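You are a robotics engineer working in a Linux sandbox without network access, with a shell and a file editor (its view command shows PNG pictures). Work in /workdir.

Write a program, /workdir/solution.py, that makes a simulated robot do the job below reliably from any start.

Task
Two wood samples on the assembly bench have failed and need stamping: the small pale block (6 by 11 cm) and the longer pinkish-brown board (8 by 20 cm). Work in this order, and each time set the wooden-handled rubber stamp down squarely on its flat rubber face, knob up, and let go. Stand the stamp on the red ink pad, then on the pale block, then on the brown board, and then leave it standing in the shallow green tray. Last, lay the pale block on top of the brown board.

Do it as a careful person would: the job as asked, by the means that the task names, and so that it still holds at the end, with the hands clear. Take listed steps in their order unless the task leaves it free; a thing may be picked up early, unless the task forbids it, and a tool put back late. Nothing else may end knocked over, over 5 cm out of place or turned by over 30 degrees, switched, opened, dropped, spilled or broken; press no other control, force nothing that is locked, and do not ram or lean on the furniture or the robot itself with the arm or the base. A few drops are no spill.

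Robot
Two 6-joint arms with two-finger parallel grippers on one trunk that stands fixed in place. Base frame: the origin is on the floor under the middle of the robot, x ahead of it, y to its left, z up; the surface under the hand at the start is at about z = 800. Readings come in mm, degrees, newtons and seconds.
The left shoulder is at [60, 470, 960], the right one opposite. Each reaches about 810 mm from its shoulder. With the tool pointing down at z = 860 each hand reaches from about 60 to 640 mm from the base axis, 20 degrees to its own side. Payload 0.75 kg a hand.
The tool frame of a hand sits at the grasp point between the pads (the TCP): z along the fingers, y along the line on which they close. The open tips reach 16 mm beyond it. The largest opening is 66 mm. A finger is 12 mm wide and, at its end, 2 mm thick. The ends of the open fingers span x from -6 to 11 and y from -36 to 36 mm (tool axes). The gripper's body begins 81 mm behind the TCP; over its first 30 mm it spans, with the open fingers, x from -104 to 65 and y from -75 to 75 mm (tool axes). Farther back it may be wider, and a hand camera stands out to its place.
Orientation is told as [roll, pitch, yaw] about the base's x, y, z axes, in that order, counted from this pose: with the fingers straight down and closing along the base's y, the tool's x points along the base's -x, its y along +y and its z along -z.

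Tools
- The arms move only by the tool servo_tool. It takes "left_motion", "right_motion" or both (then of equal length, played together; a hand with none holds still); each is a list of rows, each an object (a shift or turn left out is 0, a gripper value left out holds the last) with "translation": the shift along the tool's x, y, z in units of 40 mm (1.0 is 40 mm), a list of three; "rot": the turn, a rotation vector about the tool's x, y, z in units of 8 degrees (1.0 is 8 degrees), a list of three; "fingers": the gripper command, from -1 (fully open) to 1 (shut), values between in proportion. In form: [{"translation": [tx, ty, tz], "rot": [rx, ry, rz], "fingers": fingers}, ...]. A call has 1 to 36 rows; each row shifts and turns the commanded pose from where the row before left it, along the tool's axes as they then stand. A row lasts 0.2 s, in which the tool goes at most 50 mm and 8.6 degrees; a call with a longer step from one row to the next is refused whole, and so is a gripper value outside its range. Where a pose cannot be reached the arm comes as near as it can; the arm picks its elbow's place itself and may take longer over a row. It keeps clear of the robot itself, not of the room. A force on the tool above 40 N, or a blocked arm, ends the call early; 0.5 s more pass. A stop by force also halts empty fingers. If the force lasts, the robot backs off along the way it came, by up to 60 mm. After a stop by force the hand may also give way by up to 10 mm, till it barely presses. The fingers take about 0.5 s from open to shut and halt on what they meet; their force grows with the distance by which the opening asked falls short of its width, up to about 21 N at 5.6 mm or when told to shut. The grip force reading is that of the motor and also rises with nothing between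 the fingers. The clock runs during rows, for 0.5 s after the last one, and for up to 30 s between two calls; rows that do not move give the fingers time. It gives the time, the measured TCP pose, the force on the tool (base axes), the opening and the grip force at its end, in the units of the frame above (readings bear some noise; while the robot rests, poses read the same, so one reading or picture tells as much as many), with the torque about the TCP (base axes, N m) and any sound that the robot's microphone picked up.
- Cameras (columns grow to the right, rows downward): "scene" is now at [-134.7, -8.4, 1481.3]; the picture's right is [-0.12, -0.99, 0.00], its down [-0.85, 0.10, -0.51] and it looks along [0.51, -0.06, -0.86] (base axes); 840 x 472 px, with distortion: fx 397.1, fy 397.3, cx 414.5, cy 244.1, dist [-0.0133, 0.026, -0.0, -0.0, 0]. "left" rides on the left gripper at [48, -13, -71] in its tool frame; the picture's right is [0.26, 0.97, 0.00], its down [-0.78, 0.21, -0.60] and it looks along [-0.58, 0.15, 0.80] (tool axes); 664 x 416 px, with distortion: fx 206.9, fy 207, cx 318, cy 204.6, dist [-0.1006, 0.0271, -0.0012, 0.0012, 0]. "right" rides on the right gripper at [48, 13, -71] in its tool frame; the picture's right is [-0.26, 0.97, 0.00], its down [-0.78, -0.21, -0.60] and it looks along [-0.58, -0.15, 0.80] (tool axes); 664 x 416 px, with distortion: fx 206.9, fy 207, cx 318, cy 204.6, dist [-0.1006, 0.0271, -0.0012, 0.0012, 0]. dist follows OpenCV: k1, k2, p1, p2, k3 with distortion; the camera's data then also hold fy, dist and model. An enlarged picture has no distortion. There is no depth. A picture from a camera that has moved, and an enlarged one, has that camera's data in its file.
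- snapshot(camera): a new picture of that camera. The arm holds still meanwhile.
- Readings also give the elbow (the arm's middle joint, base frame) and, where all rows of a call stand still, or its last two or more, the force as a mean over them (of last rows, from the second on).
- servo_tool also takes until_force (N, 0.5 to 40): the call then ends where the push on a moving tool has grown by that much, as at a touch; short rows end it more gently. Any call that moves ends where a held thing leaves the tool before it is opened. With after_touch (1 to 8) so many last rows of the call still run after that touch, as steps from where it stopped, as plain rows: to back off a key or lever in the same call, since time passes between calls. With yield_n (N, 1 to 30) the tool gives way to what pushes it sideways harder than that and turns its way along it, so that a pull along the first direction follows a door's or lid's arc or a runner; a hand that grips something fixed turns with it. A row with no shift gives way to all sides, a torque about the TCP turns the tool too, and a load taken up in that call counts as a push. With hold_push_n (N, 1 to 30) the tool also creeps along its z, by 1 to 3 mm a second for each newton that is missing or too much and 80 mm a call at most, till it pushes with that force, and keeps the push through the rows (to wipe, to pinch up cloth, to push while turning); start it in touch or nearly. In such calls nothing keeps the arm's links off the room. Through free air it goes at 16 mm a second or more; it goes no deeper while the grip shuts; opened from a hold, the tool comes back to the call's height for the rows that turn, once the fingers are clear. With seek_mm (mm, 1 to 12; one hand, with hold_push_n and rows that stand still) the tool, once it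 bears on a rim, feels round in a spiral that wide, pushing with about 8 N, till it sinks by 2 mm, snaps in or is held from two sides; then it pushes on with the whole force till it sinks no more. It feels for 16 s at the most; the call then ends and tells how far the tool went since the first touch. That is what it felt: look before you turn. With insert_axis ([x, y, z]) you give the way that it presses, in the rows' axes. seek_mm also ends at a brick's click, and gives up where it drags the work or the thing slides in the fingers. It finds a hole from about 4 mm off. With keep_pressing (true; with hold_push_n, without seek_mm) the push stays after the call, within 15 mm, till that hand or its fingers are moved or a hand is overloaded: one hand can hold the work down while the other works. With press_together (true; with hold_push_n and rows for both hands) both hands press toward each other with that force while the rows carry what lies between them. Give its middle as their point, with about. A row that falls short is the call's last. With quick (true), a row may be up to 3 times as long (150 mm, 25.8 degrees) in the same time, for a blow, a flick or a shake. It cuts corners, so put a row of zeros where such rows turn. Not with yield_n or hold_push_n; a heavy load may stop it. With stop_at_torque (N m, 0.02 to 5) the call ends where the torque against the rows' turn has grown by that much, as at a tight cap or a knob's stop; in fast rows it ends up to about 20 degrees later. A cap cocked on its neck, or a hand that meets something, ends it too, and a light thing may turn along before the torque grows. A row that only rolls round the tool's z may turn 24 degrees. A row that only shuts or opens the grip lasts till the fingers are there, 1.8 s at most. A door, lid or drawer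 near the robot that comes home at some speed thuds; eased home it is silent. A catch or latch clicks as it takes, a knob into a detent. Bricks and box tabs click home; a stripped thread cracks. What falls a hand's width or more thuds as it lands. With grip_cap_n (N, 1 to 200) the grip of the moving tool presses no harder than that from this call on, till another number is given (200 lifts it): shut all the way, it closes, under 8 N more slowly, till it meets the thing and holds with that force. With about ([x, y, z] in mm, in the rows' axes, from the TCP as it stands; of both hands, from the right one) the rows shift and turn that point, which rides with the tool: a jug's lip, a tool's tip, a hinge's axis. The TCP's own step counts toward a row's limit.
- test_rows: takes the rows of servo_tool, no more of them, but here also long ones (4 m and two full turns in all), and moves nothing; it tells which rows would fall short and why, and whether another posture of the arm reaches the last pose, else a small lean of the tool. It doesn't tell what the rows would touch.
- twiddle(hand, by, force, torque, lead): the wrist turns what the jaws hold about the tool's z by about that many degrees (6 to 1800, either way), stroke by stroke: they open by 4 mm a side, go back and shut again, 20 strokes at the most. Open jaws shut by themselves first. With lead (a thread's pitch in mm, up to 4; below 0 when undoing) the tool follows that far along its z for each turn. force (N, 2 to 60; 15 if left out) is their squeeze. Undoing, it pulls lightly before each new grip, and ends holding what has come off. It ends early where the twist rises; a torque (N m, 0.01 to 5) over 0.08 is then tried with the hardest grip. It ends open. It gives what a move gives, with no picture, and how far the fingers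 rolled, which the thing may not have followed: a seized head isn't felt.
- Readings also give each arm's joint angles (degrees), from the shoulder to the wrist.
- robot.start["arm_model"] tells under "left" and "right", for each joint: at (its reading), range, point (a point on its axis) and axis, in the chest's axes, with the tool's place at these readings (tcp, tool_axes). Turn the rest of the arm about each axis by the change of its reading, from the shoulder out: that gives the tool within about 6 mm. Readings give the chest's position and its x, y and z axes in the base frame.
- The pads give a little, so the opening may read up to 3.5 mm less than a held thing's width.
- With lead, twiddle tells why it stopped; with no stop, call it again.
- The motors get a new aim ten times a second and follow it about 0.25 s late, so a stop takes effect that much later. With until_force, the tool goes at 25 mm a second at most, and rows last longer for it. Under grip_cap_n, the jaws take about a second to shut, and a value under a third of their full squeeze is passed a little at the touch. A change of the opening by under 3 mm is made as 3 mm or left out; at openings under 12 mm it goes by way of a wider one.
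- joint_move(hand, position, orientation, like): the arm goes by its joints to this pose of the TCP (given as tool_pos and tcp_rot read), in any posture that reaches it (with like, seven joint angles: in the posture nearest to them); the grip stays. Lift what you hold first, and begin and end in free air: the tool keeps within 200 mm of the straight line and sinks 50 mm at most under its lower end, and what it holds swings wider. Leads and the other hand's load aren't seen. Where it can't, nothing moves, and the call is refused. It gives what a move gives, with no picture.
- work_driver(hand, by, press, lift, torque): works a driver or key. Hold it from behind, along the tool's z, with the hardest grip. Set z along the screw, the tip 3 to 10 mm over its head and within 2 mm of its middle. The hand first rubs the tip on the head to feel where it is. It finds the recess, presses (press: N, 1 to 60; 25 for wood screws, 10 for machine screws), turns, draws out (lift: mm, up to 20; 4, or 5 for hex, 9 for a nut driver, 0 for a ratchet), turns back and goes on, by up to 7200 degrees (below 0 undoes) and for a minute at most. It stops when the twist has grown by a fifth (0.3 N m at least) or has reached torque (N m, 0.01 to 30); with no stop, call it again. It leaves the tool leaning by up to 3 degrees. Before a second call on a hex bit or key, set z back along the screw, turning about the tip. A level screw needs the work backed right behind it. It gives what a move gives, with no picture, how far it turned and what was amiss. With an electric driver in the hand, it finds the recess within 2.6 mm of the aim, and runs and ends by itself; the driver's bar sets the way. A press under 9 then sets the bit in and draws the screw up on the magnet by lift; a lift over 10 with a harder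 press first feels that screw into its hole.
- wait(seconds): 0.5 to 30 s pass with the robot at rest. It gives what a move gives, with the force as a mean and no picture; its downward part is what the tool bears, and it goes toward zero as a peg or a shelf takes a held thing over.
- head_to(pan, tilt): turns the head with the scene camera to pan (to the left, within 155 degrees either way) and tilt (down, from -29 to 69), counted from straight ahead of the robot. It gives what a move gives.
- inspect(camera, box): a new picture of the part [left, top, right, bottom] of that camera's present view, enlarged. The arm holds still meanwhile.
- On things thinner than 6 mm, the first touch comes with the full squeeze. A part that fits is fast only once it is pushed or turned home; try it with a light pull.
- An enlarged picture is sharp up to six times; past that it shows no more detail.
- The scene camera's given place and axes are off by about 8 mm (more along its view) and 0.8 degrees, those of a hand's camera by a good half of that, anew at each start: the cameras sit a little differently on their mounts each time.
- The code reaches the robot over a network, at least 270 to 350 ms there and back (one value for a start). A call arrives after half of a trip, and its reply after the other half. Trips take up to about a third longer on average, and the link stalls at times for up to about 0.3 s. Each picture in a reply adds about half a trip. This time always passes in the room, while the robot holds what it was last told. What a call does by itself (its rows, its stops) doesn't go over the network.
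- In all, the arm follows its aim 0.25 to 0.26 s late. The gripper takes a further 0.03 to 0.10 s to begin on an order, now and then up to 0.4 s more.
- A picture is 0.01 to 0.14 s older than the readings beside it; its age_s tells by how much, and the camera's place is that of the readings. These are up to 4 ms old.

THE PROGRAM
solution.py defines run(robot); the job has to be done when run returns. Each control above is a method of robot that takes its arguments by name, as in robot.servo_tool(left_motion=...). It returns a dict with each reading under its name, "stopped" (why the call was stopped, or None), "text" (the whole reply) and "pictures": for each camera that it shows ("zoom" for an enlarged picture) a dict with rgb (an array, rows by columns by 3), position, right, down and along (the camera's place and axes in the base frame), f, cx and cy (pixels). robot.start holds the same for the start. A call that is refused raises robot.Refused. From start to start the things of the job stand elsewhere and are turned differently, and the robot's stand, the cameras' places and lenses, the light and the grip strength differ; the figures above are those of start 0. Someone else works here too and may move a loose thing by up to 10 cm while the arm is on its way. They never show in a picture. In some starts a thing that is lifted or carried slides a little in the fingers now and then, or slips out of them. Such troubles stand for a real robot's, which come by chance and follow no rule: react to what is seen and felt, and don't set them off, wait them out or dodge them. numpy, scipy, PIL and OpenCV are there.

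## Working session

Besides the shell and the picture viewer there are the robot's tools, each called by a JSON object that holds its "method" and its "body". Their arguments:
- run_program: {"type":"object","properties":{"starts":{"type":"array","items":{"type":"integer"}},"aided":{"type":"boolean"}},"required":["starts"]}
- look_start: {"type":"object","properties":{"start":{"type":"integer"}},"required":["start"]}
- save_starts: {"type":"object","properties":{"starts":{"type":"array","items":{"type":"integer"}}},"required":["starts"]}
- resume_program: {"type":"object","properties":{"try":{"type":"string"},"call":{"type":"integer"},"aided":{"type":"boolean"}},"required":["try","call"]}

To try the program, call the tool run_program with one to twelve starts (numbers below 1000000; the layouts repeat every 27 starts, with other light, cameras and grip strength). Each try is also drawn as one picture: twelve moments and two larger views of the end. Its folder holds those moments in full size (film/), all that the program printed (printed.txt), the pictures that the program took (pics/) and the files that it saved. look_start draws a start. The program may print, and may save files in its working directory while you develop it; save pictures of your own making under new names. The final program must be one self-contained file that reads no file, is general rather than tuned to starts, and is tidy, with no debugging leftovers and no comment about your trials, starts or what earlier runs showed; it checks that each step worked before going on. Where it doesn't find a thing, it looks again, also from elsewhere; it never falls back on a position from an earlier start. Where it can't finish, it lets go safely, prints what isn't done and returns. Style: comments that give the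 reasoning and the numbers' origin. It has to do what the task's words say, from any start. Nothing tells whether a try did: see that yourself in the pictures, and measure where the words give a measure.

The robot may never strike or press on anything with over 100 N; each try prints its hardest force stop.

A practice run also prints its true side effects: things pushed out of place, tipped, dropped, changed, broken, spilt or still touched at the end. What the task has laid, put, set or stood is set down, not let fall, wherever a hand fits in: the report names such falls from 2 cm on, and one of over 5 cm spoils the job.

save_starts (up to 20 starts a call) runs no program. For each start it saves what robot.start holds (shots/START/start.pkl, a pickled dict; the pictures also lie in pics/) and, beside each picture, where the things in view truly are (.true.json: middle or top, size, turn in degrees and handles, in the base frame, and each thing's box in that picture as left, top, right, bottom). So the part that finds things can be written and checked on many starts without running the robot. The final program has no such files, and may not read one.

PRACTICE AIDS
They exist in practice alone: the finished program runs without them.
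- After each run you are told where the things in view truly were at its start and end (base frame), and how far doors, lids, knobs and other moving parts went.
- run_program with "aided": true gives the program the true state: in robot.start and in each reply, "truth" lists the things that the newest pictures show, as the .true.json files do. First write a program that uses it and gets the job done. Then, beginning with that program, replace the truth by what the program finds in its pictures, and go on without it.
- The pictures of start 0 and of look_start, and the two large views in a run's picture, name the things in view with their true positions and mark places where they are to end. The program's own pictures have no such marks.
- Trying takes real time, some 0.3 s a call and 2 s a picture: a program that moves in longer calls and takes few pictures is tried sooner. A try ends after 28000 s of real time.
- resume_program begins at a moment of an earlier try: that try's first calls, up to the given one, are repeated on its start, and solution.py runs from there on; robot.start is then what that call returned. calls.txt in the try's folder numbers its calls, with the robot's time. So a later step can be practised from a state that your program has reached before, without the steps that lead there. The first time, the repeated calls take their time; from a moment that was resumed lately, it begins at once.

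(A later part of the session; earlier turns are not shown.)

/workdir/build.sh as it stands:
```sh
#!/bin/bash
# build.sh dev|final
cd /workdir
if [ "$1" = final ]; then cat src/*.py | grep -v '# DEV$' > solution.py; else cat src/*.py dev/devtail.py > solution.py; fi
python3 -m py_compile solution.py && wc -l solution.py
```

{"method": "run_program", "body": {"starts": [4003,4011,4013,4014,4015,4016,4017,4018]}}

```text
start 4003: the program ran to its end; ended at 324 s after 184 calls; force stops 0; side effects: none; picture: runs/026_start4003/film.png
truly, at the start (base frame, mm): rubber stamp middle [426.0, 241.0, 839.0], turned 146.0 degrees; ink pad top [543.0, 251.0, 814.0], turned -175.0 degrees; ash test piece middle [260.0, 383.0, 809.0], turned -150.0 degrees; walnut sample board middle [288.0, 130.0, 815.0], turned -88.0 degrees; kit tray top [601.0, 56.0, 804.0], turned -169.0 degrees; stool leg middle [500.0, -470.0, 814.0], turned -90.0 degrees; stool leg middle [550.0, -470.0, 814.0], turned -90.0 degrees; stool leg middle [600.0, -470.0, 814.0], turned -90.0 degrees; carpenter pencil middle [475.0, 577.0, 803.0], turned -92.0 degrees; ink pad middle [546.0, 215.0, 808.0], turned -175.0 degrees; pencilled panel middle [590.0, -720.0, 808.0], turned 0.0 degrees; moisture meter power button middle [570.0, 679.0, 836.0], slid to -0.0 (shut 0.0, open 5.0); moisture meter middle [570.0, 701.0, 814.0], turned 0.0 degrees; beech dowel middle [670.0, 610.0, 805.0], turned -80.0 degrees
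truly, at the end (base frame, mm): rubber stamp middle [600.0, 55.0, 843.0], turned 11.0 degrees; ink pad top [543.0, 251.0, 814.0], turned -175.0 degrees; ash test piece middle [287.0, 130.0, 839.0], turned 92.0 degrees; walnut sample board middle [288.0, 130.0, 815.0], turned -88.0 degrees; kit tray top [601.0, 56.0, 804.0], turned -169.0 degrees; stool leg middle [500.0, -470.0, 814.0], turned -90.0 degrees; carpenter pencil middle [475.0, 577.0, 803.0], turned -92.0 degrees; stool leg middle [550.0, -470.0, 814.0], turned -90.0 degrees
truly, parts that move: moisture meter power button slides from 0 (shut) to 5 (open) mm: -0 at the start, -0 to -0 on the way, -0 at the end; abrasives drawer slides from 0 (shut) to 312 (open) mm: 0 at the start, 0 to 0 on the way, 0 at the end; palm sander run button slides from 0 (shut) to 5 (open) mm: -0 at the start, -0 to -0 on the way, -0 at the end; cordless driver trigger slides from 0 (shut) to 5 (open) mm: -0 at the start, -0 to -0 on the way, -0 at the end; palm sander pad turns from 0 (shut) to 360 (open) degrees: 0 at the start, 0 to 0 on the way, 0 at the end; cordless driver direction slider slides from 0 (shut) to 12 (open) mm: -0 at the start, -0 to -0 on the way, -0 at the end; bits drawer slides from 0 (shut) to 312 (open) mm: 0 at the start, 0 to 0 on the way, 0 at the end
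pale block to brown board: the left arm stopped: stopped in row 5 (left hand): the held thing left the tool; the commanded pose is now the measured one
pale block to brown board: the pale block isn't in the fingers
pale block to brown board: the left arm stopped: stopped in row 5 (left hand): the held thing left the tool; the commanded pose is now the measured one

start 4011: the program ran to its end; ended at 226 s after 135 calls; force stops 0; side effects: none; picture: runs/026_start4011/film.png
truly, at the start (base frame, mm): rubber stamp middle [445.0, 113.0, 839.0], turned 132.0 degrees; ink pad top [603.0, 118.0, 814.0], turned 161.0 degrees; ash test piece middle [440.0, 268.0, 809.0], turned -45.0 degrees; walnut sample board middle [280.0, -29.0, 815.0], turned -70.0 degrees; kit tray top [471.0, -186.0, 804.0], turned 135.0 degrees; kit tray middle [471.0, -186.0, 815.0], turned 135.0 degrees; ink pad middle [591.0, 84.0, 808.0], turned 161.0 degrees
truly, at the end (base frame, mm): rubber stamp middle [474.0, -185.0, 843.0], turned 135.0 degrees; ink pad top [603.0, 118.0, 814.0], turned 161.0 degrees; ash test piece middle [279.0, -28.0, 839.0], turned -70.0 degrees; walnut sample board middle [280.0, -29.0, 815.0], turned -70.0 degrees; kit tray top [471.0, -186.0, 804.0], turned 135.0 degrees; stool leg middle [500.0, -470.0, 814.0], turned -90.0 degrees; carpenter pencil middle [475.0, 577.0, 803.0], turned -92.0 degrees; stool leg middle [550.0, -470.0, 814.0], turned -90.0 degrees; clamps drawer middle [390.0, -435.0, 668.0], slid to 0.0 (shut 0.0, open 312.0)
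truly, parts that move: clamps drawer slides from 0 (shut) to 312 (open) mm: 0 at the start, 0 to 0 on the way, 0 at the end; abrasives drawer slides from 0 (shut) to 312 (open) mm: 0 at the start, 0 to 0 on the way, 0 at the end; palm sander run button slides from 0 (shut) to 5 (open) mm: -0 at the start, -0 to -0 on the way, -0 at the end; palm sander pad turns from 0 (shut) to 360 (open) degrees: 0 at the start, 0 to 0 on the way, 0 at the end; cordless driver trigger slides from 0 (shut) to 5 (open) mm: -0 at the start, -0 to -0 on the way, -0 at the end; cordless driver direction slider slides from 0 (shut) to 12 (open) mm: -0 at the start, -0 to -0 on the way, -0 at the end; moisture meter power button slides from 0 (shut) to 5 (open) mm: -0 at the start, -0 to -0 on the way, -0 at the end; bits drawer slides from 0 (shut) to 312 (open) mm: 0 at the start, 0 to 0 on the way, 0 at the end
stamp to green tray: there is no way to carry the stamp to its place
pale block to brown board: the pale block isn't in the fingers

start 4013: the program ran to its end; ended at 281 s after 149 calls; force stops 0; side effects: none; picture: runs/026_start4013/film.png
truly, at the start (base frame, mm): rubber stamp middle [419.0, 210.0, 839.0], turned -160.0 degrees; ink pad top [619.0, 130.0, 814.0], turned 24.0 degrees; ash test piece middle [386.0, 393.0, 809.0], turned -121.0 degrees; walnut sample board middle [347.0, 89.0, 815.0], turned 178.0 degrees; kit tray top [419.0, -65.0, 804.0], turned -146.0 degrees; kit tray middle [419.0, -65.0, 815.0], turned -146.0 degrees; carpenter pencil middle [475.0, 577.0, 803.0], turned -92.0 degrees; ink pad middle [604.0, 163.0, 808.0], turned 24.0 degrees; palm sander run button middle [738.0, 90.0, 900.0], slid to -0.0 (shut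 0.0, open 5.0); moisture meter middle [570.0, 676.0, 814.0], turned 0.0 degrees; sander battery middle [780.0, 90.0, 934.0], turned -90.0 degrees
truly, at the end (base frame, mm): rubber stamp middle [421.0, -68.0, 843.0], turned -146.0 degrees; ink pad top [619.0, 130.0, 814.0], turned 24.0 degrees; ash test piece middle [348.0, 89.0, 839.0], turned 177.0 degrees; walnut sample board middle [347.0, 89.0, 815.0], turned 178.0 degrees; kit tray top [419.0, -65.0, 804.0], turned -146.0 degrees; stool leg middle [500.0, -470.0, 814.0], turned -90.0 degrees; carpenter pencil middle [475.0, 577.0, 803.0], turned -92.0 degrees; stool leg middle [550.0, -470.0, 814.0], turned -90.0 degrees; clamps drawer middle [390.0, -435.0, 668.0], slid to 0.0 (shut 0.0, open 312.0)
truly, parts that move: palm sander run button slides from 0 (shut) to 5 (open) mm: -0 at the start, -0 to -0 on the way, -0 at the end; clamps drawer slides from 0 (shut) to 312 (open) mm: 0 at the start, 0 to 0 on the way, 0 at the end; abrasives drawer slides from 0 (shut) to 312 (open) mm: 0 at the start, 0 to 0 on the way, 0 at the end; cordless driver trigger slides from 0 (shut) to 5 (open) mm: -0 at the start, -0 to -0 on the way, -0 at the end; moisture meter power button slides from 0 (shut) to 5 (open) mm: -0 at the start, -0 to -0 on the way, -0 at the end; cordless driver direction slider slides from 0 (shut) to 12 (open) mm: -0 at the start, -0 to -0 on the way, -0 at the end; palm sander pad turns from 0 (shut) to 360 (open) degrees: 0 at the start, 0 to 0 on the way, 0 at the end; bits drawer slides from 0 (shut) to 312 (open) mm: 0 at the start, 0 to 0 on the way, 0 at the end
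pale block to brown board: the pale block isn't where it was
pale block to brown board: the pale block isn't in the fingers

start 4014: the program ran to its end; ended at 165 s after 101 calls; force stops 0; side effects: none; picture: runs/026_start4014/film.png
truly, at the start (base frame, mm): rubber stamp middle [389.0, 196.0, 839.0], turned -31.0 degrees; ink pad top [572.0, 261.0, 814.0], turned -87.0 degrees; ash test piece middle [330.0, 314.0, 809.0], turned 97.0 degrees; walnut sample board middle [244.0, 93.0, 815.0], turned -85.0 degrees; kit tray top [532.0, 20.0, 804.0], turned 51.0 degrees; stool leg middle [500.0, -420.0, 814.0], turned -90.0 degrees; stool leg middle [550.0, -420.0, 814.0], turned -90.0 degrees; stool leg middle [600.0, -420.0, 814.0], turned -90.0 degrees; pencilled panel middle [590.0, -670.0, 808.0], turned 0.0 degrees; ink pad middle [608.0, 263.0, 808.0], turned -87.0 degrees; carpenter pencil middle [475.0, 627.0, 803.0], turned -92.0 degrees
truly, at the end (base frame, mm): rubber stamp middle [533.0, 19.0, 843.0], turned 50.0 degrees; ink pad top [572.0, 261.0, 814.0], turned -87.0 degrees; ash test piece middle [244.0, 94.0, 839.0], turned 95.0 degrees; walnut sample board middle [244.0, 93.0, 815.0], turned -85.0 degrees; kit tray top [532.0, 20.0, 804.0], turned 51.0 degrees; stool leg middle [500.0, -420.0, 814.0], turned -90.0 degrees; carpenter pencil middle [475.0, 627.0, 803.0], turned -92.0 degrees; stool leg middle [550.0, -420.0, 814.0], turned -90.0 degrees
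truly, parts that move: abrasives drawer slides from 0 (shut) to 312 (open) mm: 0 at the start, 0 to 0 on the way, 0 at the end; moisture meter power button slides from 0 (shut) to 5 (open) mm: -0 at the start, -0 to -0 on the way, -0 at the end; palm sander run button slides from 0 (shut) to 5 (open) mm: -0 at the start, -0 to -0 on the way, -0 at the end; cordless driver trigger slides from 0 (shut) to 5 (open) mm: -0 at the start, -0 to -0 on the way, -0 at the end; palm sander pad turns from 0 (shut) to 360 (open) degrees: 0 at the start, 0 to 0 on the way, 0 at the end; cordless driver direction slider slides from 0 (shut) to 12 (open) mm: -0 at the start, -0 to -0 on the way, -0 at the end; bits drawer slides from 0 (shut) to 312 (open) mm: 0 at the start, 0 to 0 on the way, 0 at the end
pale block to brown board: the pale block isn't in the fingers

start 4015: the program ran to its end; ended at 228 s after 148 calls; force stops 0; side effects: none; picture: runs/026_start4015/film.png
truly, at the start (base frame, mm): rubber stamp middle [459.0, -13.0, 839.0], turned -14.0 degrees; ink pad top [580.0, -42.0, 814.0], turned -2.0 degrees; ash test piece middle [448.0, 88.0, 809.0], turned 151.0 degrees; walnut sample board middle [400.0, -92.0, 815.0], turned 0.0 degrees; kit tray top [548.0, -230.0, 804.0], turned 177.0 degrees; kit tray middle [548.0, -230.0, 815.0], turned 177.0 degrees; stool leg middle [550.0, -420.0, 814.0], turned -90.0 degrees; ink pad middle [581.0, -6.0, 808.0], turned -2.0 degrees; stool leg middle [600.0, -420.0, 814.0], turned -90.0 degrees; abrasives drawer middle [440.0, 145.0, 668.0], slid to 0.0 (shut 0.0, open 312.0); clamps drawer middle [440.0, -385.0, 668.0], slid to 0.0 (shut 0.0, open 312.0); stool leg middle [650.0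, -420.0, 814.0], turned -90.0 degrees
truly, at the end (base frame, mm): rubber stamp middle [548.0, -230.0, 843.0], turned -3.0 degrees; ink pad top [580.0, -42.0, 814.0], turned -2.0 degrees; ash test piece middle [401.0, -92.0, 839.0], turned 0.0 degrees; walnut sample board middle [400.0, -94.0, 815.0], turned 0.0 degrees; kit tray top [548.0, -230.0, 804.0], turned 177.0 degrees; stool leg middle [550.0, -420.0, 814.0], turned -90.0 degrees
truly, parts that move: abrasives drawer slides from 0 (shut) to 312 (open) mm: 0 at the start, 0 to 0 on the way, 0 at the end; clamps drawer slides from 0 (shut) to 312 (open) mm: 0 at the start, 0 to 0 on the way, 0 at the end; palm sander pad turns from 0 (shut) to 360 (open) degrees: 0 at the start, 0 to 0 on the way, 0 at the end; palm sander run button slides from 0 (shut) to 5 (open) mm: -0 at the start, -0 to -0 on the way, -0 at the end; moisture meter power button slides from 0 (shut) to 5 (open) mm: -0 at the start, -0 to -0 on the way, -0 at the end
pale block to brown board: the pale block isn't in the fingers

start 4016: the program ran to its end; ended at 273 s after 170 calls; force stops 0; side effects: none; picture: runs/026_start4016/film.png
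truly, at the start (base frame, mm): rubber stamp middle [483.0, -110.0, 839.0], turned 24.0 degrees; ink pad top [585.0, -148.0, 814.0], turned -69.0 degrees; ash test piece middle [352.0, 96.0, 809.0], turned -113.0 degrees; walnut sample board middle [417.0, -199.0, 815.0], turned 2.0 degrees; kit tray top [527.0, -320.0, 804.0], turned -7.0 degrees; abrasives drawer middle [440.0, 45.0, 668.0], slid to 0.0 (shut 0.0, open 312.0); kit tray middle [527.0, -320.0, 815.0], turned -7.0 degrees; ink pad middle [619.0, -135.0, 808.0], turned -69.0 degrees; moisture meter power button middle [620.0, 334.0, 836.0], slid to -0.0 (shut 0.0, open 5.0); moisture meter middle [620.0, 356.0, 814.0], turned 0.0 degrees; palm sander run button middle [788.0, 40.0, 900.0], slid to -0.0 (shut 0.0, open 5.0)
truly, at the end (base frame, mm): rubber stamp middle [525.0, -318.0, 843.0], turned -7.0 degrees; ink pad top [585.0, -148.0, 814.0], turned -69.0 degrees; ash test piece middle [419.0, -200.0, 839.0], turned -178.0 degrees; walnut sample board middle [417.0, -199.0, 815.0], turned 2.0 degrees; kit tray top [527.0, -320.0, 804.0], turned -7.0 degrees; carpenter pencil middle [525.0, 527.0, 803.0], turned -92.0 degrees; stool leg middle [550.0, -520.0, 814.0], turned -90.0 degrees; kit tray middle [527.0, -320.0, 815.0], turned -7.0 degrees
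truly, parts that move: abrasives drawer slides from 0 (shut) to 312 (open) mm: 0 at the start, 0 to 0 on the way, 0 at the end; moisture meter power button slides from 0 (shut) to 5 (open) mm: -0 at the start, -0 to -0 on the way, -0 at the end; palm sander run button slides from 0 (shut) to 5 (open) mm: -0 at the start, -0 to -0 on the way, -0 at the end; clamps drawer slides from 0 (shut) to 312 (open) mm: 0 at the start, 0 to 0 on the way, 0 at the end; palm sander pad turns from 0 (shut) to 360 (open) degrees: 0 at the start, 0 to 0 on the way, 0 at the end
pale block to brown board: the pale block isn't in the fingers

start 4017: the program ran to its end; ended at 268 s after 162 calls; force stops 0; side effects: none; picture: runs/026_start4017/film.png
truly, at the start (base frame, mm): rubber stamp middle [480.0, 281.0, 839.0], turned -87.0 degrees; ink pad top [640.0, 243.0, 814.0], turned -176.0 degrees; ash test piece middle [346.0, 331.0, 809.0], turned 142.0 degrees; walnut sample board middle [350.0, 102.0, 815.0], turned 0.0 degrees; kit tray top [399.0, -65.0, 804.0], turned 125.0 degrees; kit tray middle [399.0, -65.0, 815.0], turned 125.0 degrees; carpenter pencil middle [475.0, 527.0, 803.0], turned -92.0 degrees; ink pad middle [642.0, 207.0, 808.0], turned -176.0 degrees
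truly, at the end (base frame, mm): rubber stamp middle [401.0, -65.0, 843.0], turned 125.0 degrees; ink pad top [640.0, 243.0, 814.0], turned -176.0 degrees; ash test piece middle [350.0, 101.0, 839.0], turned 180.0 degrees; walnut sample board middle [350.0, 103.0, 815.0], turned 0.0 degrees; kit tray top [399.0, -65.0, 804.0], turned 125.0 degrees; carpenter pencil middle [475.0, 527.0, 803.0], turned -92.0 degrees; stool leg middle [500.0, -520.0, 814.0], turned -90.0 degrees; stool leg middle [550.0, -520.0, 814.0], turned -90.0 degrees; moisture meter power button middle [570.0, 632.0, 836.0], slid to -0.0 (shut 0.0, open 5.0); bits drawer middle [390.0, 575.0, 668.0], slid to 0.0 (shut 0.0, open 312.0); clamps drawer middle [390.0, -485.0, 668.0], slid to 0.0 (shut 0.0, open 312.0)
truly, parts that move: clamps drawer slides from 0 (shut) to 312 (open) mm: 0 at the start, 0 to 0 on the way, 0 at the end; moisture meter power button slides from 0 (shut) to 5 (open) mm: -0 at the start, -0 to -0 on the way, -0 at the end; bits drawer slides from 0 (shut) to 312 (open) mm: 0 at the start, 0 to 0 on the way, 0 at the end; abrasives drawer slides from 0 (shut) to 312 (open) mm: 0 at the start, 0 to 0 on the way, 0 at the end; cordless driver trigger slides from 0 (shut) to 5 (open) mm: -0 at the start, -0 to -0 on the way, -0 at the end; cordless driver direction slider slides from 0 (shut) to 12 (open) mm: -0 at the start, -0 to -0 on the way, -0 at the end; palm sander pad turns from 0 (shut) to 360 (open) degrees: 0 at the start, 0 to 0 on the way, 0 at the end; palm sander run button slides from 0 (shut) to 5 (open) mm: -0 at the start, -0 to -0 on the way, -0 at the end
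pale block to brown board: the pale block isn't in the fingers

start 4018: the program ran to its end; ended at 189 s after 113 calls; force stops 0; side effects: none; picture: runs/026_start4018/film.png
truly, at the start (base frame, mm): rubber stamp middle [412.0, 251.0, 839.0], turned 28.0 degrees; ink pad top [636.0, 217.0, 814.0], turned 61.0 degrees; ash test piece middle [429.0, 370.0, 809.0], turned 33.0 degrees; walnut sample board middle [302.0, 159.0, 815.0], turned 101.0 degrees; kit tray top [426.0, -62.0, 804.0], turned 97.0 degrees; kit tray middle [426.0, -62.0, 815.0], turned 97.0 degrees; ink pad middle [604.0, 234.0, 808.0], turned 61.0 degrees; carpenter pencil middle [475.0, 627.0, 803.0], turned -92.0 degrees
truly, at the end (base frame, mm): rubber stamp middle [426.0, -61.0, 843.0], turned -83.0 degrees; ink pad top [636.0, 217.0, 814.0], turned 61.0 degrees; ash test piece middle [301.0, 158.0, 839.0], turned -79.0 degrees; walnut sample board middle [303.0, 156.0, 815.0], turned 100.0 degrees; kit tray top [426.0, -62.0, 804.0], turned 97.0 degrees; stool leg middle [500.0, -420.0, 814.0], turned -90.0 degrees; carpenter pencil middle [475.0, 627.0, 803.0], turned -92.0 degrees; stool leg middle [550.0, -420.0, 814.0], turned -90.0 degrees
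truly, parts that move: abrasives drawer slides from 0 (shut) to 312 (open) mm: 0 at the start, 0 to 0 on the way, 0 at the end; palm sander run button slides from 0 (shut) to 5 (open) mm: -0 at the start, -0 to -0 on the way, -0 at the end; cordless driver trigger slides from 0 (shut) to 5 (open) mm: -0 at the start, -0 to -0 on the way, -0 at the end; palm sander pad turns from 0 (shut) to 360 (open) degrees: 0 at the start, 0 to 0 on the way, 0 at the end; cordless driver direction slider slides from 0 (shut) to 12 (open) mm: -0 at the start, -0 to -0 on the way, -0 at the end; clamps drawer slides from 0 (shut) to 312 (open) mm: 0 at the start, 0 to 0 on the way, 0 at the end; moisture meter power button slides from 0 (shut) to 5 (open) mm: -0 at the start, -0 to -0 on the way, -0 at the end; bits drawer slides from 0 (shut) to 312 (open) mm: 0 at the start, 0 to 0 on the way, 0 at the end
pale block to brown board: the pale block isn't in the fingers
```

```bash
cd /workdir; for s in 4003 4011 4013 4014 4015 4016 4017 4018; do echo "== $s"; sed -n '/HOOK/,$p' runs/026_start$s/log.txt | grep -E 'survey (pale)|drag l|drag r|FORCE' | awk '{ if ($1=="drag") printf " PUSH"; else if ($1=="FORCE") printf " F"; else printf " [t%s %s %s]", $10,$11,$12 } END {print ""}'; done; grep -vE '^ +(move|lower|look)' runs/026_start4011/log.txt | grep -B12 -A8 'no way' | cut -c1-170
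```

```text
== 4003
 [t17.7) 0.88 1.00] PUSH [t0.0) 0.98 0.90] [t0.0) 0.96 0.92] [t0.0) 0.98 1.00]
== 4011
 [t0.0) 0.97 0.98] [t0.0) 0.93 1.00]
== 4013
 [t90.0) 0.88 0.93] PUSH [t0.0) 0.98 0.94] [t0.0) 0.97 1.00]
== 4014
 [t0.0) 0.90 0.89] [t0.0) 0.98 1.00]
== 4015
 [t0.0) 0.97 0.89] F F [t0.0) 0.98 1.00]
== 4016
 [t33.8) 0.88 1.00] PUSH [t0.0) 0.98 0.92] PUSH [t0.0) 0.98 0.99] [t0.0) 0.98 1.00]
== 4017
 [t34.8) 0.89 1.00] PUSH [t0.0) 0.98 0.90] PUSH [t0.0) 0.98 0.91] [t0.0) 0.99 1.00]
== 4018
 [t0.0) 0.88 0.88] [t0.0) 0.99 1.00]
plan stamp green tray right 7.7 (439.1 120.0 864.0 yaw -106.9 tilt 137.0) (469.7 -183.1 868.0 yaw -104.8 tilt 137.0)
  sight stamp [-1.2  0.6  0.4 -0.2  0.2 -0.1] 0.86 1.00
  dump 3
   FORCE [-16.7, -22.2, 2.0]
   FORCE [-17.2, -22.1, 1.4]
  sight stamp [-0.2 -0.8  0.8  0.2 -0.2 -0.2] 0.92 1.00
  dump 4
  grasp miss [ 0.6  1.1 -2.3]
   FORCE [-17.5, -21.2, 1.5]
  width 27.8
   FORCE [22.0, 26.7, -2.1]
  held stamp [ 1.  -0.6  0.1 -0.1  0.1 -0.2] 0.97 0.84 27.8
TROUBLE there is no way to carry the stamp to its place
   FORCE [-17.7, -20.7, 1.4]
   FORCE [17.3, 20.5, -3.0]
survey stamp (441.3 119.3 800.0 yaw 133.4 tilt 0.0) 0.97 1.00
survey pale block (430.7 276.4 800.0 yaw 135.8 tilt 0.0) 0.97 1.00
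survey brown board (274.7 -26.7 800.0 yaw 110.4 tilt 0.0) 0.93 1.00
survey ink pad (596.1 127.1 800.0 yaw 161.6 tilt 0.0) 0.97 1.00
survey green tray (469.7 -182.5 800.0 yaw 135.2 tilt 0.0) 0.70 1.00
  dump 5
```

```bash
cd /workdir; cp -r src /tmp/src_026; ./build.sh final; python3 dev/lint.py; grep -nE 'DEV|log\(|dump\(|show\(|open\(' solution.py | grep -v 'np.log' ; sed -n '/    def push_clear/,/    def work/p' solution.py
```

```text
1571 solution.py
unused def run
undefined set()
[] 1571
123:        self.tint = np.array(tint)  # least and most of log(red / green), log(green / blue), less the bench's
    def push_clear(self):
        """Brings the block 40 mm into the open with the shut fingertips, where it can't be gripped as it lies.

        Lying flat, it is drawn by its top. A tilted one would only wedge under that, so it is pushed
        from behind its highest edge: off what it leans on, or over from its narrow side.
        """
        where, way = self.bench.things[BLOCK], self.bench.way_out(BLOCK)
        corners = apply(where, BLOCK.corners)
        spot = np.average(corners, 0, np.exp(corners[:, 2] / 20))  # the middle of what is highest
        run_up, press = (((spot - corners) @ way).max() + 20, 0) if is_tilted(where) else (0, 4)
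        # The tips feel their way down the last 16 mm, to well under the block's top, but no
        # lower than it takes: 5 mm over the board and the tray's rim.
        spot[2] = min(corners[:, 2].max() - 11, BENCH_Z + 35) + 16
        spot, stroke = spot - run_up * way, (run_up + 40) * way
        hand, tool = plan_push(self.hands, spot, stroke, self.bench.others(BLOCK))
        self.go_to(hand, nudged(tool, 40 * UP))
        self.look(hand)
        hand.engaged = True
        hand.set_fingers(SHUT)
        hand.settle(nudged(tool, 5 * UP), 3, 10)
        hand.lower(tool, 16)
        start = nudged(hand.pose, -press * UP)
        hand.follow([start] + line(start, nudged(start, stroke), 5, 1))
        hand.move(nudged(hand.pose, 40 * UP), 8)
        self.let_go(hand)
        self.bench.things[BLOCK] = levelled(nudged(where, 40 * way))

    # --- Steps ---

    def plan(self, shape, target, failed):
        """A plan, if there is any, and where it leads: to the target, or to None, the bench, for a better grip.

        Grips like those that have failed, given as the tool's poses, are avoided.
        """
        bench = self.bench
        where, others = bench.things[shape], bench.others(shape)
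        if shape is BLOCK and is_tilted(where):  # a finger would land on it, or on what it leans on
            return None, None
        grips, costs = grips_for(shape)
        for tool in failed:
            costs += [2 * np.exp(-norm(step_between(tool, where @ grip) / 25) ** 2) for grip in grips]

        def best(start, places):
            return plan_transfer(self.hands, shape, start, (grips, costs), places, others)

        places = places_on(shape, target, bench.things[target])
        direct, relay = best(where, places), None
        # An inked stamp would mark the bench, so standing it there is a last resort.
        if not direct or (direct.cost > AWKWARD and (shape is BLOCK or has_fallen(where))):
            limit = direct.cost - 4 if direct else np.inf
            for place in itertools.islice(bench.free_places(shape), 300):
                marks = shape is STAMP and not has_fallen(place)
                first = best(where, (place[None], np.array([AWKWARD * marks])))
                second = first and first.cost < limit and best(place, places)
                if second and second.cost < limit:
                    relay, limit = first, max(first.cost, second.cost) - 1
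                    if limit < AWKWARD / 2:
                        break
        return (relay, None) if relay else (direct, target)

    def do(self, shape, target):
        """Does one step and sees that it is done, beginning again whenever something goes wrong."""
        self.released_on, failed = None, []
        for attempt in range(ATTEMPTS):
            try:
                if attempt or self.busy:
                    self.empty_hands()
                    self.survey()
                self.hunt((shape, target))
                if self.released_on is target and self.bench.stands_on(shape, target):
                    return True
                plan, goal = self.plan(shape, target, failed)
                if plan:
                    failed.append(self.bench.things[shape] @ plan.grip)  # it counts only if there is another attempt
                    self.fetch(plan.hand, shape, plan.grip)
                    self.deliver(plan.hand, plan.place, goal)
                elif shape is BLOCK:
                    self.push_clear()
                else:
                    raise Trouble(f"no hand can bring the {shape} to the {target}")
            except Trouble as trouble:
                print(f"{shape} to {target}: {trouble}")
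        return False

    def work(self):
```

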